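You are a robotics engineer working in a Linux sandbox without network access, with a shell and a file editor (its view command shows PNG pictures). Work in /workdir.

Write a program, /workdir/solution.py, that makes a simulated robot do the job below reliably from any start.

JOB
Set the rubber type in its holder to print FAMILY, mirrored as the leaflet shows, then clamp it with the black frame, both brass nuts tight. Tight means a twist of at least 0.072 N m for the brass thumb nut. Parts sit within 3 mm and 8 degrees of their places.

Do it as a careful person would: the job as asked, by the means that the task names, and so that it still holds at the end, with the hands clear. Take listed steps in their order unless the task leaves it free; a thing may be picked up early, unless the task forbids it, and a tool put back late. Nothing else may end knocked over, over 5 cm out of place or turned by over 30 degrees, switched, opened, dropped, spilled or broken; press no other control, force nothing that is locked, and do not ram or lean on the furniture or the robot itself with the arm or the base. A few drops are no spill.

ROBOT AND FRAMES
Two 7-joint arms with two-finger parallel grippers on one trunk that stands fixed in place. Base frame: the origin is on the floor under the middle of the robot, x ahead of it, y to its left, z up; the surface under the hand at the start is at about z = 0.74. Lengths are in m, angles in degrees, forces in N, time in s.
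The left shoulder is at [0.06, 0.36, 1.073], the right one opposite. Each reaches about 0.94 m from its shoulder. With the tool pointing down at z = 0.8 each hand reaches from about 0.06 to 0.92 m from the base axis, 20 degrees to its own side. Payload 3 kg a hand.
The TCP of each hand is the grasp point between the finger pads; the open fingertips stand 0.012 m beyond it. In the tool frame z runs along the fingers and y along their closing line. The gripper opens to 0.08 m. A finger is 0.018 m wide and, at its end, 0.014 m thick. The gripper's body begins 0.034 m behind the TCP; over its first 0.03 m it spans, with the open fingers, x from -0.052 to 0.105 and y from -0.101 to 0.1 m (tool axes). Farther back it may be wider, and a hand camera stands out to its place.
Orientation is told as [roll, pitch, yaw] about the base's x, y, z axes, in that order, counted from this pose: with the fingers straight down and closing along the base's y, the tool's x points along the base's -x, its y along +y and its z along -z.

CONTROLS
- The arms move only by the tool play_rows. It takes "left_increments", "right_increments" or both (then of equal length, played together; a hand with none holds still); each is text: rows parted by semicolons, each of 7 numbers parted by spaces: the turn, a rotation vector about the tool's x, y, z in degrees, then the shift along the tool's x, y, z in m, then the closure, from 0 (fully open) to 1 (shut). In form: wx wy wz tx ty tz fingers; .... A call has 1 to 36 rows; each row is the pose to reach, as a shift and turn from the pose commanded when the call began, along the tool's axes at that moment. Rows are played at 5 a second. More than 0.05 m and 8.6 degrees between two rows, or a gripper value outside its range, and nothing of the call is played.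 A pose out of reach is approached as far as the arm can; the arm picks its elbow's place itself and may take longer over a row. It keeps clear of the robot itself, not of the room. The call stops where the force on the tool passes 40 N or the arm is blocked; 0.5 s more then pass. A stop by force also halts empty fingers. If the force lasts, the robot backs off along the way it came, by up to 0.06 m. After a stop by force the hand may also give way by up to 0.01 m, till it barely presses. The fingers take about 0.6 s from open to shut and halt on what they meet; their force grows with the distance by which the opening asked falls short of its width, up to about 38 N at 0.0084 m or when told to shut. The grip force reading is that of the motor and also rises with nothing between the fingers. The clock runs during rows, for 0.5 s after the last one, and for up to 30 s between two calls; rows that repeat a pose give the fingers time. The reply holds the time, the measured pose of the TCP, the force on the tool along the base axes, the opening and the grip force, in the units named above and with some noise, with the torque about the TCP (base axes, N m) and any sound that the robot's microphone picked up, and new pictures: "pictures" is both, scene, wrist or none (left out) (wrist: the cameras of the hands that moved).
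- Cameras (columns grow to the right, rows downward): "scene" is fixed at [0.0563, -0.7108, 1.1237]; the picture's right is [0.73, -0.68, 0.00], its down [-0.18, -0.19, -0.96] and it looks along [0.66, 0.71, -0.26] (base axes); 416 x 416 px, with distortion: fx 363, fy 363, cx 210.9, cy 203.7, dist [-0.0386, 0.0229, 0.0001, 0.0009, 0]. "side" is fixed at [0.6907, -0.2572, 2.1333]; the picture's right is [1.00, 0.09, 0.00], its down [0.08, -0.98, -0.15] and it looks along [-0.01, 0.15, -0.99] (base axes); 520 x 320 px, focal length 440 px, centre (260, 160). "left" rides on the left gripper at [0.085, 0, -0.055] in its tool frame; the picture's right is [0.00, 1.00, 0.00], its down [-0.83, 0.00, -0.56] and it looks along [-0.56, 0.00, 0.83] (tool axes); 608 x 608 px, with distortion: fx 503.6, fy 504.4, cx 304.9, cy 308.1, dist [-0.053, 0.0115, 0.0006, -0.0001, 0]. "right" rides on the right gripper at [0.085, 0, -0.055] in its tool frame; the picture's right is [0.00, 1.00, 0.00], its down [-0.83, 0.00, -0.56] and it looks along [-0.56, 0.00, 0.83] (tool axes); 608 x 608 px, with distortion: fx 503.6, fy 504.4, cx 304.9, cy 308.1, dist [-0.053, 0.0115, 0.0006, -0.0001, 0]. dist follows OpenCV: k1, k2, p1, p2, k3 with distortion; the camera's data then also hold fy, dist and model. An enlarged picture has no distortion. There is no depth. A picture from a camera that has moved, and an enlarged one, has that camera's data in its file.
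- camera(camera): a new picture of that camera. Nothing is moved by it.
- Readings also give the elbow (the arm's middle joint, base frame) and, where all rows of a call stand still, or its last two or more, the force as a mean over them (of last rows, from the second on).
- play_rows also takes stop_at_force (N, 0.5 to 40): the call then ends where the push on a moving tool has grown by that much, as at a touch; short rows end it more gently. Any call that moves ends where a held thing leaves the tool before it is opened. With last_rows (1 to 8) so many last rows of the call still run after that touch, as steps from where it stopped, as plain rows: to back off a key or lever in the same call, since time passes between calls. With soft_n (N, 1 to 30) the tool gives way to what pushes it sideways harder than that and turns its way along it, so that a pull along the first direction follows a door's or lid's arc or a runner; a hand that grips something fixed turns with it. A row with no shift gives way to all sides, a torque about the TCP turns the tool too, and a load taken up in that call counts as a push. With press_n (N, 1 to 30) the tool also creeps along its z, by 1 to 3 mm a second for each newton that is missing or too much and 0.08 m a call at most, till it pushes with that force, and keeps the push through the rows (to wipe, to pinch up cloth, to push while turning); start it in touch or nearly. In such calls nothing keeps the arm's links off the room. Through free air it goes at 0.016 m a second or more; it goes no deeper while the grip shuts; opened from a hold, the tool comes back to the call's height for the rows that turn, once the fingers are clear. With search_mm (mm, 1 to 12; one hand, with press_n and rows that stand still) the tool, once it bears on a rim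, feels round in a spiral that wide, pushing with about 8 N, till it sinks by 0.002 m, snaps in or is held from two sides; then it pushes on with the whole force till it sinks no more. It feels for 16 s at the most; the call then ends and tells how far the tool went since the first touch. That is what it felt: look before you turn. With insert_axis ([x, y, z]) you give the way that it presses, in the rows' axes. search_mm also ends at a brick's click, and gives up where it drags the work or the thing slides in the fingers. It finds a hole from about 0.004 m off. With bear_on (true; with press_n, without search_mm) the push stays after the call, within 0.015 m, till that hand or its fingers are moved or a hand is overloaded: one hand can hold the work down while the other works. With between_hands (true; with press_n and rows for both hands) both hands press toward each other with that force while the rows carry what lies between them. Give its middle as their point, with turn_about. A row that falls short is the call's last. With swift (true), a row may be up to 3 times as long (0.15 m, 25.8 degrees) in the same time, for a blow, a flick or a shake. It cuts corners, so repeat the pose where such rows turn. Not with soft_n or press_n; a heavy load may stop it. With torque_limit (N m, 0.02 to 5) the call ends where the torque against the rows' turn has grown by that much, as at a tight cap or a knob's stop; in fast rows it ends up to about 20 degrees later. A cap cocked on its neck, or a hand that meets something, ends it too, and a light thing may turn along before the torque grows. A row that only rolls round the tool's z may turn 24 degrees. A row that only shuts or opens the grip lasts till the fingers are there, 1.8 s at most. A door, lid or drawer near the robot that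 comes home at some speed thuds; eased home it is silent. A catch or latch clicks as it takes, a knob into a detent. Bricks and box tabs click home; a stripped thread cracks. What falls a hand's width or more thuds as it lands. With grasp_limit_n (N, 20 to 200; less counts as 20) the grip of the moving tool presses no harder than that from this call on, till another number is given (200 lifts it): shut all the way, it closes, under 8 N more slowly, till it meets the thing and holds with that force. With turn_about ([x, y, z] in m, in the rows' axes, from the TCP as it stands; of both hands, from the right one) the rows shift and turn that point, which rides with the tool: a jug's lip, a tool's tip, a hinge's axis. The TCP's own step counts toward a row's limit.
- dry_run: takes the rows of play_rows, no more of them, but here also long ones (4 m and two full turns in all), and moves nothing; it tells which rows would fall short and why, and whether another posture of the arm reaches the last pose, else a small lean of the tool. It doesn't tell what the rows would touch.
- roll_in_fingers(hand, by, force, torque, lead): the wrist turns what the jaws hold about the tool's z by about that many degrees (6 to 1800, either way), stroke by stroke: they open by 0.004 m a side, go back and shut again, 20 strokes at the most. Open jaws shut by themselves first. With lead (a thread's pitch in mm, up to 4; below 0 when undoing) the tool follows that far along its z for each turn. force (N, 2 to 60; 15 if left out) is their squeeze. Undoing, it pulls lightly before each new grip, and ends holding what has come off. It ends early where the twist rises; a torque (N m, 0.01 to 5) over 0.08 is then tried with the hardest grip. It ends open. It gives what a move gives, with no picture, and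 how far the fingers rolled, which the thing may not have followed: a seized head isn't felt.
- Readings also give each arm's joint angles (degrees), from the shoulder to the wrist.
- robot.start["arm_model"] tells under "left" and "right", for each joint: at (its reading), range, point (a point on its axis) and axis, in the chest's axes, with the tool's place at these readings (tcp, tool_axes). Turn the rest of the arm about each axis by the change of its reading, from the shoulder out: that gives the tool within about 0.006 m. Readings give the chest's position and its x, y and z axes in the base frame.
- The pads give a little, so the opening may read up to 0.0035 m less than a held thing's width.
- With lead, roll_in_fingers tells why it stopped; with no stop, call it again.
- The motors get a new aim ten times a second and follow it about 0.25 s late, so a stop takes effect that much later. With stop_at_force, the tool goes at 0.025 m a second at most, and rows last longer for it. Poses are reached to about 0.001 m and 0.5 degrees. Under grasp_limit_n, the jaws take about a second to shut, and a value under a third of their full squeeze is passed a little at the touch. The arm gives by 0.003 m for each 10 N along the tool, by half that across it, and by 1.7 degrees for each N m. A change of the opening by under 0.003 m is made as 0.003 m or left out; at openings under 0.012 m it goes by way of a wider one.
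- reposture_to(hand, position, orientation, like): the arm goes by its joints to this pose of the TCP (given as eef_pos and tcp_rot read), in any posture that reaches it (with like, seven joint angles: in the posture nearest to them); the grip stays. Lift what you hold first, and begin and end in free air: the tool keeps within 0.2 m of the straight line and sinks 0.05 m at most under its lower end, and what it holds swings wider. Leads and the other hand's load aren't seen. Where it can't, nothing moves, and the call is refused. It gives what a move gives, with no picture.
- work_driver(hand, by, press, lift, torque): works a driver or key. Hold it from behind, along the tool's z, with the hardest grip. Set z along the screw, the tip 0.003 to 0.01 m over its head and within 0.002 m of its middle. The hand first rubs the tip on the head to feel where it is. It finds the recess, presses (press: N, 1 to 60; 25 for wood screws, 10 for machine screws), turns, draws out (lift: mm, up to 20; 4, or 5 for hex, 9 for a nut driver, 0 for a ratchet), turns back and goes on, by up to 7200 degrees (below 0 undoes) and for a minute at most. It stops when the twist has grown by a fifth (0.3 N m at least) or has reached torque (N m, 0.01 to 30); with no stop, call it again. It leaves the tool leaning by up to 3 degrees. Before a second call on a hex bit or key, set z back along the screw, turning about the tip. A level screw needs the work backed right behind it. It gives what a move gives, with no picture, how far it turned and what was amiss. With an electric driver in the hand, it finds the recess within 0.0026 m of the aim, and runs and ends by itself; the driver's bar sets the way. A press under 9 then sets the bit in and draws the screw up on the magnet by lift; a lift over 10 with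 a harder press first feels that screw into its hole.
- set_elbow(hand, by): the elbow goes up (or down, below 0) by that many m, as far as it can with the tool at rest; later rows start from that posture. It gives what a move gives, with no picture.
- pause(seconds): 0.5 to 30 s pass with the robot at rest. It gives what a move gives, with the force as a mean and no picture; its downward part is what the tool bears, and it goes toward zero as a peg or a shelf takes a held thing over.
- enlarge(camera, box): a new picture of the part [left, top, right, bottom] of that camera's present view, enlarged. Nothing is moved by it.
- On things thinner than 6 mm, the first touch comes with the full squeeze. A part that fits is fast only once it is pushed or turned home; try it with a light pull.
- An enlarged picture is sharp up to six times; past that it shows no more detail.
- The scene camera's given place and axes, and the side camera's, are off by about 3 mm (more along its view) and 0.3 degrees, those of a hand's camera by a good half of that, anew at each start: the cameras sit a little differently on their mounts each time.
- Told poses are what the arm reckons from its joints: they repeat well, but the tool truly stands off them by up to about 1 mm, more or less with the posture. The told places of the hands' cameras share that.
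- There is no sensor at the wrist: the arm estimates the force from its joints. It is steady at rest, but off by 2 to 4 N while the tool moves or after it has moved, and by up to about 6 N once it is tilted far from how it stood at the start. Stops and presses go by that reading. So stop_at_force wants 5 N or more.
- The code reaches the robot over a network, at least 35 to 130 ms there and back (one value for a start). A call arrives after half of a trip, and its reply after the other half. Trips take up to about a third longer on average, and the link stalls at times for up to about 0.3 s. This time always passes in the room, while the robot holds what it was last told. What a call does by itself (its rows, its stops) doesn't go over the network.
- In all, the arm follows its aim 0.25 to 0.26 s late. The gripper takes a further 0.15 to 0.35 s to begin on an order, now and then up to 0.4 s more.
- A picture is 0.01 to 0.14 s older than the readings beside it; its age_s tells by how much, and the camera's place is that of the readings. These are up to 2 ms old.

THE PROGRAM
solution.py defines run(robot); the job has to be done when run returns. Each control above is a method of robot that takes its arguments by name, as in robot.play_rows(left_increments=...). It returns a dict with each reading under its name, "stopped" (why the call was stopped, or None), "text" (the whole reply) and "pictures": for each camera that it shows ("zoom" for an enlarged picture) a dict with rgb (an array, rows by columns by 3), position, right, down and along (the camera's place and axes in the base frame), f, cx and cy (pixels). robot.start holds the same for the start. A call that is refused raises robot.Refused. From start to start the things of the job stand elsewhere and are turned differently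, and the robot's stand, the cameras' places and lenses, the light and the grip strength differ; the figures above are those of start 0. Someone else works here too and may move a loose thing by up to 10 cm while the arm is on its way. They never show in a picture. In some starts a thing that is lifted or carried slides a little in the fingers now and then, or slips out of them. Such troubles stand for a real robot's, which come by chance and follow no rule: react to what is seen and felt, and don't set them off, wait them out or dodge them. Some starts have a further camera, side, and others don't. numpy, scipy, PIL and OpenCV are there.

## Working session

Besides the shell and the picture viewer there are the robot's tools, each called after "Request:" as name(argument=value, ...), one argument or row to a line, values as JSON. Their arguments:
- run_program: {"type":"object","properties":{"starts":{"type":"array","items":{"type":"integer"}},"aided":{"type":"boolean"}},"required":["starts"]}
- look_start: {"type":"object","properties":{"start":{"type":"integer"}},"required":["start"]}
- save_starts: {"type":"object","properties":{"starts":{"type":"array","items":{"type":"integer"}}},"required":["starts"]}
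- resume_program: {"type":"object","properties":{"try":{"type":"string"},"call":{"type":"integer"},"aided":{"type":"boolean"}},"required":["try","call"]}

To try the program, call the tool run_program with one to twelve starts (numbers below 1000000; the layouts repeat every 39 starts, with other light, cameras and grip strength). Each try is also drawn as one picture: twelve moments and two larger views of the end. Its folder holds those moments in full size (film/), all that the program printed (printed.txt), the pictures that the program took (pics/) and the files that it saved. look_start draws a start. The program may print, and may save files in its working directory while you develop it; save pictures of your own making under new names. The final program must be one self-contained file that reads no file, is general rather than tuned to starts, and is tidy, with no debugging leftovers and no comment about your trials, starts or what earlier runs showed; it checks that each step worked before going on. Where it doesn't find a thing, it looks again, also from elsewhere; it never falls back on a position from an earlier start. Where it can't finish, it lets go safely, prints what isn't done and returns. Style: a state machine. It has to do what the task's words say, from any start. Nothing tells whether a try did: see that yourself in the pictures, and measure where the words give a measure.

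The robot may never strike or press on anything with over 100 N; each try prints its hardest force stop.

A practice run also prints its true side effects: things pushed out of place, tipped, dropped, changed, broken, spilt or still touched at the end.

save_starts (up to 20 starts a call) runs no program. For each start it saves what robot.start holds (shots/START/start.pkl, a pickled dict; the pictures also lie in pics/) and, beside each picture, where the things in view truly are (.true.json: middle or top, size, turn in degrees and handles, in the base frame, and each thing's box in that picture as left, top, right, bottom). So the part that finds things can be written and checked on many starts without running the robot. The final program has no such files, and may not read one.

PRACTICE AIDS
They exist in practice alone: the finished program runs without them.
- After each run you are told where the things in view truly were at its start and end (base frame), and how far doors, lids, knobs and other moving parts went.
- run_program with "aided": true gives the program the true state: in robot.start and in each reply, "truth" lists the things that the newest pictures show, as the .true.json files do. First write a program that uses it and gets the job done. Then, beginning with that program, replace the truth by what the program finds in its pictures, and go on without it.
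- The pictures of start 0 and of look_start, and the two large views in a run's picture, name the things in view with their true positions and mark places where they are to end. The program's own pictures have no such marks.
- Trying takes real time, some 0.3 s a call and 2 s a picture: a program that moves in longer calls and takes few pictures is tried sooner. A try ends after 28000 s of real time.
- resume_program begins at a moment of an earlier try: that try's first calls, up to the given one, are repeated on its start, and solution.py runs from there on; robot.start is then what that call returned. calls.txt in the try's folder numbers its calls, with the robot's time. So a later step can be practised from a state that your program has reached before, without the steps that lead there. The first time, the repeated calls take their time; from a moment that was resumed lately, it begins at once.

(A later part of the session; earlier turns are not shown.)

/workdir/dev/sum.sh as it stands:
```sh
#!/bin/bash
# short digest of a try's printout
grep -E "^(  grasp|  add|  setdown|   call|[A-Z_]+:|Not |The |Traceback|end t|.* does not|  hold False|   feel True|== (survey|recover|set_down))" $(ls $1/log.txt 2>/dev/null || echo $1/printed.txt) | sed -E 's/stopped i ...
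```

Request:
run_program(
  starts=[43,58,60,77,45,51,53,62],
)

```text
start 43: the program ran to its end; ended at 906 s after 298 calls; force stops 0; side effects: none; picture: runs/024_start43/film.png
truly, at the start (base frame, m): rubber type f middle [0.733, 0.084, 0.765], turned 46.0 degrees; rubber type a middle [0.676, -0.364, 0.765], turned 105.0 degrees; rubber type m middle [0.762, 0.22, 0.754], turned 180.0 degrees; rubber type i middle [0.8, -0.338, 0.751], turned -31.0 degrees; rubber type l middle [0.708, 0.186, 0.765], turned -20.0 degrees; rubber type y middle [0.699, -0.278, 0.765], turned -53.0 degrees; black clamp frame middle [0.72, -0.12, 0.753], turned -90.0 degrees; brass thumb nut middle [0.786, -0.051, 0.745], turned -150.0 degrees; brass thumb nut middle [0.531, -0.202, 0.754], turned 52.0 degrees; metal type holder middle [0.615, -0.12, 0.764], turned -90.0 degrees; rubber type board middle [0.64, -0.12, 0.748], turned -90.0 degrees; word stamp leaflet middle [0.917, -0.142, 0.873], turned -91.0 degrees
truly, at the end (base frame, m): rubber type f middle [0.614, -0.185, 0.774], turned -90.0 degrees; rubber type a middle [0.615, -0.16, 0.774], turned -91.0 degrees; rubber type m middle [0.615, -0.134, 0.774], turned -90.0 degrees; rubber type i middle [0.615, -0.108, 0.774], turned -90.0 degrees; rubber type l middle [0.615, -0.082, 0.774], turned -90.0 degrees; rubber type y middle [0.614, -0.056, 0.774], turned -89.0 degrees; black clamp frame middle [0.615, -0.121, 0.769], turned -90.0 degrees; brass thumb nut middle [0.615, -0.009, 0.778], turned -144.0 degrees; brass thumb nut middle [0.614, -0.233, 0.778], turned -31.0 degrees; foam sticker f middle [0.59, -0.623, 0.754], turned -90.0 degrees; red foam heart middle [0.587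, -0.689, 0.754], turned -90.0 degrees; foam sticker p middle [0.668, -0.623, 0.754], turned -90.0 degrees; foam sticker c middle [0.668, -0.689, 0.754], turned -90.0 degrees; foam sticker o middle [0.59, -0.755, 0.754], turned -90.0 degrees; foam sticker n middle [0.668, -0.755, 0.754], turned -90.0 degrees; foam sticker r middle [0.746, -0.623, 0.754], turned -90.0 degrees
SET_DOWN: stopped in row 16 (left hand): the held thing left the tool; the commanded pose is now the measured one
SET_DOWN: stopped in row 12 (left hand): the held thing left the tool; the commanded pose is now the measured one
The type is set and clamped.
end t 906.2 views 81 troubles 2

start 58: the program ran to its end; ended at 3073 s after 1000 calls; force stops 0; side effects: none; picture: runs/024_start58/film.png
truly, at the start (base frame, m): rubber type f middle [0.768, 0.256, 0.765], turned 31.0 degrees; rubber type a middle [0.584, -0.12, 0.765], turned 153.0 degrees; rubber type m middle [0.637, 0.377, 0.751], turned -114.0 degrees; rubber type i middle [0.845, -0.193, 0.756], turned -155.0 degrees; rubber type l middle [0.643, 0.283, 0.765], turned -170.0 degrees; rubber type y middle [0.814, -0.143, 0.765], turned -69.0 degrees; black clamp frame middle [0.77, 0.03, 0.753], turned -90.0 degrees; brass thumb nut middle [0.821, 0.244, 0.751], turned -104.0 degrees; brass thumb nut middle [0.653, -0.298, 0.745], turned 74.0 degrees; metal type holder middle [0.665, 0.03, 0.764], turned -90.0 degrees; rubber type board middle [0.69, 0.03, 0.748], turned -90.0 degrees; foam sticker f middle [0.64, -0.473, 0.754], turned -90.0 degrees; foam sticker p middle [0.718, -0.473, 0.754], turned -90.0 degrees
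truly, at the end (base frame, m): rubber type f middle [0.627, -0.102, 0.78], turned -41.0 degrees; rubber type a middle [0.607, -0.085, 0.778], turned -41.0 degrees; rubber type m middle [0.588, -0.068, 0.776], turned -41.0 degrees; rubber type i middle [0.569, -0.05, 0.775], turned -41.0 degrees; rubber type l middle [0.549, -0.033, 0.773], turned -41.0 degrees; rubber type y middle [0.53, -0.016, 0.771], turned -41.0 degrees; black clamp frame middle [0.58, -0.06, 0.77], turned -41.0 degrees; brass thumb nut middle [0.494, 0.014, 0.776], turned -49.0 degrees; brass thumb nut middle [0.663, -0.133, 0.787], turned -142.0 degrees; foam sticker o middle [0.64, -0.605, 0.754], turned -90.0 degrees; red foam heart middle [0.637, -0.539, 0.754], turned -90.0 degrees; foam sticker n middle [0.718, -0.605, 0.754], turned -90.0 degrees; foam sticker c middle [0.718, -0.539, 0.754], turned -90.0 degrees; foam sticker f middle [0.64, -0.473, 0.754], turned -90.0 degrees; foam sticker p middle [0.718, -0.473, 0.754], turned -90.0 degrees; blue foam flower middle [0.796, -0.605, 0.755], turned -90.0 degrees
BRING: stopped in row 8 (left hand): the held thing left the tool; the commanded pose is now the measured one
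Not in place: nut.
end t 3072.6 views 416 troubles 1

start 60: the program ran to its end; ended at 835 s after 255 calls; force stops 0; side effects: none; picture: runs/024_start60/film.png
truly, at the start (base frame, m): rubber type f middle [0.793, 0.158, 0.765], turned -155.0 degrees; rubber type a middle [0.673, -0.235, 0.765], turned 136.0 degrees; rubber type m middle [0.718, 0.235, 0.765], turned -175.0 degrees; rubber type i middle [0.793, -0.24, 0.765], turned 20.0 degrees; rubber type l middle [0.656, 0.263, 0.765], turned -37.0 degrees; rubber type y middle [0.851, -0.227, 0.765], turned 176.0 degrees; black clamp frame middle [0.82, -0.02, 0.753], turned -90.0 degrees; brass thumb nut middle [0.873, 0.137, 0.75], turned 15.0 degrees; brass thumb nut middle [0.785, -0.295, 0.754], turned -26.0 degrees; metal type holder middle [0.715, -0.02, 0.764], turned -90.0 degrees; rubber type board middle [0.74, -0.02, 0.748], turned -90.0 degrees
truly, at the end (base frame, m): rubber type f middle [0.715, -0.086, 0.774], turned -90.0 degrees; rubber type a middle [0.714, -0.06, 0.774], turned -90.0 degrees; rubber type m middle [0.715, -0.033, 0.774], turned -90.0 degrees; rubber type i middle [0.715, -0.008, 0.774], turned 90.0 degrees; rubber type l middle [0.715, 0.018, 0.774], turned -90.0 degrees; rubber type y middle [0.714, 0.045, 0.774], turned -90.0 degrees; black clamp frame middle [0.715, -0.021, 0.769], turned -90.0 degrees; brass thumb nut middle [0.714, 0.091, 0.778], turned 77.0 degrees; brass thumb nut middle [0.714, -0.133, 0.778], turned -10.0 degrees; foam sticker o middle [0.69, -0.655, 0.754], turned -90.0 degrees; red foam heart middle [0.687, -0.589, 0.754], turned -90.0 degrees; foam sticker f middle [0.69, -0.523, 0.754], turned -90.0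 degrees; foam sticker n middle [0.768, -0.655, 0.754], turned -90.0 degrees; foam sticker c middle [0.768, -0.589, 0.754], turned -90.0 degrees; foam sticker p middle [0.768, -0.523, 0.754], turned -90.0 degrees; blue foam flower middle [0.846, -0.655, 0.755], turned -90.0 degrees
The type is set and clamped.
end t 834.9 views 67 troubles 0

start 77: the program ran to its end; ended at 865 s after 269 calls; force stops 0; side effects: none; picture: runs/024_start77/film.png
truly, at the start (base frame, m): rubber type f middle [0.76, 0.106, 0.765], turned -25.0 degrees; rubber type a middle [0.724, -0.378, 0.765], turned 46.0 degrees; rubber type m middle [0.688, 0.225, 0.765], turned -162.0 degrees; rubber type i middle [0.72, -0.115, 0.765], turned -168.0 degrees; rubber type l middle [0.583, 0.035, 0.765], turned 119.0 degrees; rubber type y middle [0.799, -0.266, 0.765], turned -164.0 degrees; black clamp frame middle [0.77, -0.07, 0.753], turned -90.0 degrees; brass thumb nut middle [0.827, 0.147, 0.75], turned 89.0 degrees; brass thumb nut middle [0.65, -0.372, 0.754], turned -54.0 degrees; metal type holder middle [0.665, -0.07, 0.764], turned -90.0 degrees; rubber type board middle [0.69, -0.07, 0.748], turned -90.0 degrees; foam sticker f middle [0.64, -0.573, 0.754], turned -90.0 degrees
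truly, at the end (base frame, m): rubber type f middle [0.665, -0.135, 0.774], turned -90.0 degrees; rubber type a middle [0.665, -0.109, 0.774], turned -90.0 degrees; rubber type m middle [0.665, -0.083, 0.774], turned -90.0 degrees; rubber type i middle [0.664, -0.057, 0.774], turned -90.0 degrees; rubber type l middle [0.664, -0.031, 0.774], turned -90.0 degrees; rubber type y middle [0.665, -0.005, 0.774], turned -90.0 degrees; black clamp frame middle [0.665, -0.069, 0.769], turned -90.0 degrees; brass thumb nut middle [0.664, 0.042, 0.778], turned 136.0 degrees; brass thumb nut middle [0.664, -0.182, 0.778], turned 106.0 degrees; red foam heart middle [0.637, -0.639, 0.754], turned -90.0 degrees; foam sticker o middle [0.64, -0.705, 0.754], turned -90.0 degrees; foam sticker f middle [0.64, -0.573, 0.754], turned -90.0 degrees; foam sticker c middle [0.718, -0.639, 0.754], turned -90.0 degrees; foam sticker n middle [0.718, -0.705, 0.754], turned -90.0 degrees; foam sticker p middle [0.718, -0.573, 0.754], turned -90.0 degrees; foam sticker u middle [0.796, -0.639, 0.754], turned -90.0 degrees
The type is set and clamped.
end t 865.4 views 71 troubles 0

start 45: the program ran to its end; ended at 861 s after 275 calls; force stops 0; side effects: none; picture: runs/024_start45/film.png
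truly, at the start (base frame, m): rubber type f middle [0.797, 0.176, 0.765], turned -3.0 degrees; rubber type a middle [0.631, -0.186, 0.765], turned 53.0 degrees; rubber type m middle [0.611, 0.165, 0.765], turned -30.0 degrees; rubber type i middle [0.693, -0.243, 0.765], turned -165.0 degrees; rubber type l middle [0.783, 0.303, 0.761], turned 149.0 degrees; rubber type y middle [0.756, -0.179, 0.765], turned -155.0 degrees; black clamp frame middle [0.77, -0.02, 0.753], turned -90.0 degrees; brass thumb nut middle [0.84, -0.078, 0.745], turned 16.0 degrees; brass thumb nut middle [0.599, -0.29, 0.754], turned -122.0 degrees; metal type holder middle [0.665, -0.02, 0.764], turned -90.0 degrees; rubber type board middle [0.69, -0.02, 0.748], turned -90.0 degrees
truly, at the end (base frame, m): rubber type f middle [0.665, -0.086, 0.774], turned -89.0 degrees; rubber type a middle [0.665, -0.059, 0.774], turned -90.0 degrees; rubber type m middle [0.666, -0.033, 0.774], turned -90.0 degrees; rubber type i middle [0.666, -0.008, 0.774], turned 90.0 degrees; rubber type l middle [0.665, 0.019, 0.774], turned -90.0 degrees; rubber type y middle [0.665, 0.044, 0.774], turned -90.0 degrees; black clamp frame middle [0.665, -0.021, 0.769], turned -90.0 degrees; brass thumb nut middle [0.665, 0.091, 0.778], turned -96.0 degrees; brass thumb nut middle [0.665, -0.133, 0.778], turned 136.0 degrees; foam sticker o middle [0.64, -0.655, 0.754], turned -90.0 degrees; red foam heart middle [0.637, -0.589, 0.754], turned -90.0 degrees; foam sticker f middle [0.64, -0.523, 0.754], turned -90.0 degrees; foam sticker n middle [0.718, -0.655, 0.754], turned -90.0 degrees; foam sticker c middle [0.718, -0.589, 0.754], turned -90.0 degrees; foam sticker p middle [0.718, -0.523, 0.754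], turned -90.0 degrees; blue foam flower middle [0.796, -0.655, 0.755], turned -90.0 degrees
LIFT: stopped in row 5 (right hand): the held thing left the tool; the commanded pose is now the measured one
LIFT: stopped in row 5 (right hand): the held thing left the tool; the commanded pose is now the measured one
The type is set and clamped.
end t 860.5 views 76 troubles 2

start 51: the program ran to its end; ended at 878 s after 287 calls; force stops 0; side effects: none; picture: runs/024_start51/film.png
truly, at the start (base frame, m): rubber type f middle [0.834, 0.199, 0.756], turned -55.0 degrees; rubber type a middle [0.746, -0.317, 0.751], turned -115.0 degrees; rubber type m middle [0.712, 0.36, 0.756], turned 45.0 degrees; rubber type i middle [0.774, -0.198, 0.765], turned 153.0 degrees; rubber type l middle [0.81, 0.284, 0.765], turned 29.0 degrees; rubber type y middle [0.831, -0.175, 0.756], turned 6.0 degrees; black clamp frame middle [0.803, 0.009, 0.753], turned 79.0 degrees; brass thumb nut middle [0.743, 0.237, 0.754], turned -30.0 degrees; brass thumb nut middle [0.616, -0.277, 0.754], turned -130.0 degrees; metal type holder middle [0.665, 0.03, 0.764], turned -90.0 degrees; rubber type board middle [0.69, 0.03, 0.748], turned -90.0 degrees; foam sticker f middle [0.64, -0.473, 0.754], turned -90.0 degrees; foam sticker p middle [0.718, -0.473, 0.754], turned -90.0 degrees; foam sticker r middle [0.796, -0.473, 0.754], turned -90.0 degrees
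truly, at the end (base frame, m): rubber type f middle [0.665, -0.036, 0.774], turned -90.0 degrees; rubber type a middle [0.664, -0.01, 0.774], turned -90.0 degrees; rubber type m middle [0.665, 0.016, 0.774], turned -90.0 degrees; rubber type i middle [0.664, 0.042, 0.774], turned 90.0 degrees; rubber type l middle [0.665, 0.068, 0.774], turned -90.0 degrees; rubber type y middle [0.664, 0.094, 0.774], turned -90.0 degrees; black clamp frame middle [0.664, 0.029, 0.769], turned 90.0 degrees; brass thumb nut middle [0.664, 0.141, 0.778], turned 76.0 degrees; brass thumb nut middle [0.664, -0.083, 0.778], turned 100.0 degrees; foam sticker o middle [0.64, -0.605, 0.754], turned -90.0 degrees; red foam heart middle [0.637, -0.539, 0.754], turned -90.0 degrees; foam sticker n middle [0.718, -0.605, 0.754], turned -90.0 degrees; foam sticker c middle [0.718, -0.539, 0.754], turned -90.0 degrees; foam sticker f middle [0.64, -0.473, 0.754], turned -90.0 degrees; blue foam flower middle [0.796, -0.605, 0.755], turned -90.0 degrees; foam sticker p middle [0.718, -0.473, 0.754], turned -90.0 degrees
The type is set and clamped.
end t 878.0 views 76 troubles 0

start 53: the program ran to its end; ended at 957 s after 313 calls; force stops 0; side effects: none; picture: runs/024_start53/film.png
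truly, at the start (base frame, m): rubber type f middle [0.728, 0.046, 0.765], turned -87.0 degrees; rubber type a middle [0.752, -0.395, 0.765], turned -133.0 degrees; rubber type m middle [0.613, 0.156, 0.765], turned 177.0 degrees; rubber type i middle [0.775, -0.279, 0.762], turned 83.0 degrees; rubber type l middle [0.581, 0.221, 0.751], turned 132.0 degrees; rubber type y middle [0.662, -0.319, 0.765], turned 16.0 degrees; black clamp frame middle [0.72, -0.12, 0.753], turned -90.0 degrees; brass thumb nut middle [0.781, 0.017, 0.745], turned 40.0 degrees; brass thumb nut middle [0.553, -0.142, 0.754], turned -164.0 degrees; metal type holder middle [0.615, -0.12, 0.764], turned -90.0 degrees; rubber type board middle [0.64, -0.12, 0.748], turned -90.0 degrees; word stamp leaflet middle [0.914, -0.137, 0.873], turned -90.0 degrees
truly, at the end (base frame, m): rubber type f middle [0.614, -0.186, 0.774], turned -90.0 degrees; rubber type a middle [0.614, -0.16, 0.774], turned -90.0 degrees; rubber type m middle [0.615, -0.134, 0.774], turned -90.0 degrees; rubber type i middle [0.614, -0.108, 0.774], turned 90.0 degrees; rubber type l middle [0.615, -0.082, 0.774], turned -90.0 degrees; rubber type y middle [0.615, -0.056, 0.774], turned -90.0 degrees; black clamp frame middle [0.615, -0.121, 0.769], turned -90.0 degrees; brass thumb nut middle [0.614, -0.233, 0.778], turned -122.0 degrees; brass thumb nut middle [0.614, -0.009, 0.778], turned 30.0 degrees; foam sticker f middle [0.59, -0.623, 0.754], turned -90.0 degrees; red foam heart middle [0.587, -0.689, 0.754], turned -90.0 degrees; foam sticker p middle [0.668, -0.623, 0.754], turned -90.0 degrees; foam sticker c middle [0.668, -0.689, 0.754], turned -90.0 degrees; foam sticker o middle [0.59, -0.755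, 0.754], turned -90.0 degrees; foam sticker n middle [0.668, -0.755, 0.754], turned -90.0 degrees; foam sticker r middle [0.746, -0.623, 0.754], turned -90.0 degrees
LIFT: stopped in row 4 (right hand): the held thing left the tool; the commanded pose is now the measured one
SET_DOWN: stopped in row 15 (left hand): the held thing left the tool; the commanded pose is now the measured one
The type is set and clamped.
end t 956.7 views 88 troubles 2

start 62: the program ran to its end; ended at 894 s after 269 calls; force stops 0; side effects: none; picture: runs/024_start62/film.png
truly, at the start (base frame, m): rubber type f middle [0.726, 0.195, 0.765], turned -33.0 degrees; rubber type a middle [0.627, -0.349, 0.76], turned -27.0 degrees; rubber type m middle [0.563, 0.178, 0.765], turned -88.0 degrees; rubber type i middle [0.796, -0.21, 0.751], turned 12.0 degrees; rubber type l middle [0.581, 0.272, 0.765], turned -169.0 degrees; rubber type y middle [0.698, -0.195, 0.765], turned -102.0 degrees; black clamp frame middle [0.744, -0.007, 0.753], turned 75.0 degrees; brass thumb nut middle [0.625, 0.166, 0.754], turned 151.0 degrees; brass thumb nut middle [0.583, -0.243, 0.754], turned 104.0 degrees; metal type holder middle [0.615, -0.02, 0.764], turned -90.0 degrees; rubber type board middle [0.64, -0.02, 0.748], turned -90.0 degrees; word stamp leaflet middle [0.915, -0.012, 0.873], turned -91.0 degrees
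truly, at the end (base frame, m): rubber type f middle [0.615, -0.086, 0.774], turned -90.0 degrees; rubber type a middle [0.615, -0.059, 0.774], turned -90.0 degrees; rubber type m middle [0.616, -0.034, 0.774], turned -90.0 degrees; rubber type i middle [0.615, -0.008, 0.774], turned -91.0 degrees; rubber type l middle [0.615, 0.018, 0.774], turned -90.0 degrees; rubber type y middle [0.616, 0.044, 0.774], turned -90.0 degrees; black clamp frame middle [0.615, -0.021, 0.769], turned 90.0 degrees; brass thumb nut middle [0.615, 0.091, 0.778], turned -11.0 degrees; brass thumb nut middle [0.615, -0.133, 0.778], turned -151.0 degrees; foam sticker o middle [0.59, -0.655, 0.754], turned -90.0 degrees; red foam heart middle [0.587, -0.589, 0.754], turned -90.0 degrees; foam sticker n middle [0.668, -0.655, 0.754], turned -90.0 degrees; foam sticker c middle [0.668, -0.589, 0.754], turned -90.0 degrees; foam sticker f middle [0.59, -0.523, 0.754], turned -90.0 degrees; foam sticker p middle [0.668, -0.523, 0.754], turned -90.0 degrees; blue foam flower middle [0.746, -0.655, 0.755], turned -90.0 degrees
The type is set and clamped.
end t 893.5 views 73 troubles 0
```

```bash
cd /workdir; ls runs | tail -20; wc -l src/*.py; dev/sum.sh runs/024_start58 200 | head -150
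```

```text
020_start1
020_start22
020_start25
020_start3
021_start1
022_start39
022_start43
022_start44
022_start58
022_start60
022_start77
023_start43
024_start43
024_start45
024_start51
024_start53
024_start58
024_start60
024_start62
024_start77
   83 src/a_geom.py
  183 src/b_arm.py
  208 src/c_shapes.py
  231 src/d_vision.py
   63 src/e_parts.py
  410 src/f_things.py
  493 src/g_job.py
 1671 total
   call reposture_to  -> None  [0.581,-0.6404,0.9298] open 0.08 F [-0.4, 1.0, 0.6]
   call reposture_to  -> None  [0.579,0.6391,0.9289] open 0.08 F [0.6, 0.0, 0.2]
== survey t21 call10 cpu6
  add frame [0.7686,0.0307,0.7528] tilt0 yaw90
  add F [0.7666,0.2564,0.7646] tilt0 yaw30
  add I [0.8451,-0.1943,0.7556] tilt0 yaw25
  add Y [0.8141,-0.1439,0.7646] tilt0 yaw-69
  add nut [0.6539,-0.299,0.7455] tilt0 yaw-65
  add None [0.6355,0.3775,0.751] tilt90 yaw97
  add A [0.5825,-0.1192,0.7646] tilt0 yaw153
  add L [0.6412,0.2835,0.7646] tilt0 yaw-170
  add nut [0.8207,0.2448,0.7492] tilt40 yaw-3
  grasp F [0.7666,0.2564,0.7646] tilt0 yaw30 -> left c0.0 [0.7666,0.2564,0.7698] y30 p0 r0 w36
  grasp A [0.5825,-0.1192,0.7646] tilt0 yaw153 -> left c0.0 [0.5825,-0.1192,0.7698] y153 p0 r0 w36
  grasp None [0.6355,0.3775,0.751] tilt90 yaw97 -> left c6.6 [0.6389,0.3832,0.757] y-121 p-27 r0 w36
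  grasp M [0.6359,0.3784,0.7504] tilt90 yaw98 -> left c6.6 [0.6394,0.3841,0.7564] y-121 p-27 r0 w36
== set_down t210 call97 cpu62
  setdown [0.4944,0.0188,0.7666] y105 p46 r0 tilt 17
  setdown [0.4948,0.0176,0.7666] y105 p46 r0 tilt 22
  add M [0.4952,0.0163,0.7556] tilt0 yaw-75
  grasp M [0.4952,0.0163,0.7556] tilt0 yaw-75 -> left c0.0 [0.4952,0.0163,0.7608] y-75 p0 r0 w36
  grasp I [0.8451,-0.1943,0.7556] tilt0 yaw25 -> right c7.9 [0.8451,-0.1943,0.7636] y-155 p46 r0 w36
== set_down t282 call130 cpu71
  setdown [0.4955,0.015,0.7632] y-105 p46 r0 tilt 0
  setdown [0.4952,0.014,0.7614] y-105 p45 r0 tilt 0
   call reposture_to  -> None  [0.5804,-0.6411,0.9302] open 0.0797 F [-1.3, 1.1, 1.1]
  add I [0.4954,0.0144,0.7556] tilt0 yaw74
  grasp I [0.4954,0.0144,0.7556] tilt0 yaw74 -> right c0.0 [0.4954,0.0144,0.7608] y74 p0 r0 w36
  grasp L [0.6412,0.2835,0.7646] tilt0 yaw-170 -> left c0.3 [0.6412,0.2835,0.7698] y-170 p0 r0 w36
   call play_rows  -> the held thing left the tool  [0.6546,0.1659,0.8222] open 0.0 F [-0.7, 1.7, 0.4]
BRING: the held thing left the tool
== recover t356 call165 cpu80
== survey t359 call167 cpu80
  add L [0.6538,0.2067,0.7646] tilt0 yaw-130
  grasp L [0.6538,0.2067,0.7646] tilt0 yaw-130 -> left c0.0 [0.6538,0.2067,0.7698] y-130 p0 r0 w36
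  grasp Y [0.8141,-0.1439,0.7646] tilt0 yaw-69 -> right c5.3 [0.8141,-0.1439,0.7698] y21 p0 r0 w31
== set_down t417 call197 cpu90
  setdown [0.4946,0.0146,0.7603] y15 p0 r0 tilt 0
  setdown [0.4946,0.0145,0.7601] y15 p1 r0 tilt 1
  add Y [0.4949,0.0145,0.7556] tilt0 yaw-74
  grasp Y [0.4949,0.0145,0.7556] tilt0 yaw-74 -> right c0.0 [0.4949,0.0145,0.7608] y106 p0 r0 w36
  grasp frame [0.7686,0.0307,0.7528] tilt0 yaw90 -> right c0.7 [0.7687,-0.0093,0.7624] y90 p0 r-0 w60
   feel True err[0.2,-0.2,3.9] F[-0.9, 0.5, 1.8]
   call play_rows search -> None  [0.6646,-0.0096,0.7784] open 0.0453 F [1.9, 2.8, 6.5]
  grasp nut [0.6539,-0.299,0.7455] tilt0 yaw-65 -> right c0.0 [0.6539,-0.299,0.7535] y-90 p0 r0 w31
   feel True err[0.5,0.,2.3] F[0.2, 1.4, -1.0]
   call roll_in_fingers  -> None 1030.0 [0.6651,-0.0838,0.7883] open 0.0319 F [-0.6, 1.8, -0.3]
   call roll_in_fingers  -> None 900.0 [0.6657,-0.0847,0.7862] open 0.0319 F [-0.8, 2.3, -0.4]
   call roll_in_fingers  -> TIGHT 256.0 [0.6647,-0.0846,0.7862] open 0.0322 F [-0.6, 1.7, -0.1]
  grasp nut [0.8207,0.2448,0.7492] tilt40 yaw-3 -> left c14.5 [0.8207,0.245,0.7632] y-1 p0 r-1 w31
== set_down t712 call268 cpu103
  setdown [0.4927,0.0196,0.7598] y-60 p-27 r0 tilt 13
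  setdown [0.4919,0.0208,0.759] y-60 p-27 r0 tilt 10
   call reposture_to  -> None  [0.5789,0.6401,0.9293] open 0.0797 F [1.2, 0.1, -1.2]
  add nut [0.4948,0.0171,0.7455] tilt0 yaw-125
  grasp nut [0.4948,0.0171,0.7455] tilt0 yaw-125 -> left c0.0 [0.4948,0.0171,0.7535] y-140 p0 r0 w31
   feel True err[0.6,0.3,4.] F[0.8, -0.7, 2.5]
   call play_rows search -> SANK  [0.6625,0.1424,0.791] open 0.0198 F [3.5, -0.2, 0.5]
== set_down t771 call294 cpu106
  setdown [0.4941,0.0156,0.7543] y-30 p-2 r0 tilt 0
  setdown [0.495,0.0152,0.755] y-30 p-1 r0 tilt 0
   feel True err[-0.3,0.6,13.6] F[1.1, -0.2, -3.1]
== survey t783 call303 cpu116
  add nut [0.7014,-0.1622,0.7547] tilt81 yaw122
  grasp nut [0.7014,-0.1622,0.7547] tilt81 yaw122 -> right c6.7 [0.7014,-0.1622,0.7627] y-85 p0 r0 w31
== survey t1208 call434 cpu364
  add nut [0.6796,-0.1209,0.7643] tilt46 yaw145
  grasp nut [0.6796,-0.1209,0.7643] tilt46 yaw145 -> right c13.5 [0.6765,-0.1216,0.7746] y134 p12 r-20 w33
   feel True err[0.4,-0.5,10.7] F[-0.6, -0.3, 1.0]
== survey t1286 call462 cpu409
   call reposture_to  -> None  [0.579,0.641,0.9294] open 0.0794 F [1.0, -1.9, -0.9]
  add nut [0.5071,0.022,0.7499] tilt17 yaw-14
  grasp nut [0.5071,0.022,0.7499] tilt17 yaw-14 -> right c0.1 [0.5086,0.0215,0.7577] y-14 p12 r1 w31
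   feel True err[2.3,-2.9,9.9] F[-0.2, 1.3, 1.4]
  add nut [0.5065,0.0221,0.75] tilt8 yaw14
  grasp nut [0.5065,0.0221,0.75] tilt8 yaw14 -> right c0.0 [0.5069,0.0214,0.758] y-151 p-0 r-6 w31
== survey t1898 call649 cpu757
  add nut [0.6116,-0.0625,0.7623] tilt96 yaw105
  grasp nut [0.6116,-0.0625,0.7623] tilt96 yaw105 -> right c11.7 [0.6083,-0.0626,0.7736] y44 p-18 r-17 w31
== survey t1975 call672 cpu803
  add nut [0.5073,0.0217,0.7495] tilt8 yaw-2
  grasp nut [0.5073,0.0217,0.7495] tilt8 yaw-2 -> right c0.0 [0.5079,0.021,0.7575] y42 p-0 r7 w31
   feel True err[4.,-3.7,17.2] F[-2.6, 1.9, 1.5]
  add nut [0.5063,0.0224,0.7502] tilt0 yaw37
  grasp nut [0.5063,0.0224,0.7502] tilt0 yaw37 -> right c0.0 [0.5063,0.0224,0.7582] y112 p0 r0 w31
== survey t2122 call718 cpu892
  add nut [0.5618,-0.0199,0.76] tilt90 yaw-88
  grasp nut [0.5618,-0.0199,0.76] tilt90 yaw-88 -> right c6.6 [0.5618,-0.0182,0.7678] y-131 p-9 r8 w31
== survey t2247 call757 cpu964
  add nut [0.6024,-0.0559,0.7632] tilt90 yaw-75
  grasp nut [0.6024,-0.0559,0.7632] tilt90 yaw-75 -> right c6.5 [0.5999,-0.0568,0.7708] y44 p-18 r-8 w31
== survey t2338 call784 cpu1016
  add nut [0.5567,-0.0345,0.7605] tilt100 yaw-33
  grasp nut [0.5567,-0.0345,0.7605] tilt100 yaw-33 -> left c6.6 [0.5539,-0.0322,0.7677] y-39 p-27 r0 w31
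== survey t2442 call815 cpu1078
   call reposture_to  -> None  [0.5791,0.6402,0.9297] open 0.0797 F [0.6, -1.5, -0.6]
  add nut [0.6735,-0.1395,0.7597] tilt100 yaw11
  grasp nut [0.6735,-0.1395,0.7597] tilt100 yaw11 -> right c7.3 [0.6719,-0.1376,0.7673] y-50 p-18 r0 w32
== survey t2561 call851 cpu1148
  add nut [0.6914,-0.1499,0.7473] tilt76 yaw137
  grasp nut [0.6914,-0.1499,0.7473] tilt76 yaw137 -> right c18.4 [0.6914,-0.1499,0.7623] y-70 p0 r0 w31
   feel True err[2.6,-0.1,5.9] F[0.3, 1.2, 1.3]
== survey t3023 call987 cpu1453
  add nut [0.6022,-0.0555,0.7633] tilt90 yaw136
Not in place: nut.
end t 3072.6 views 416 troubles 1
```

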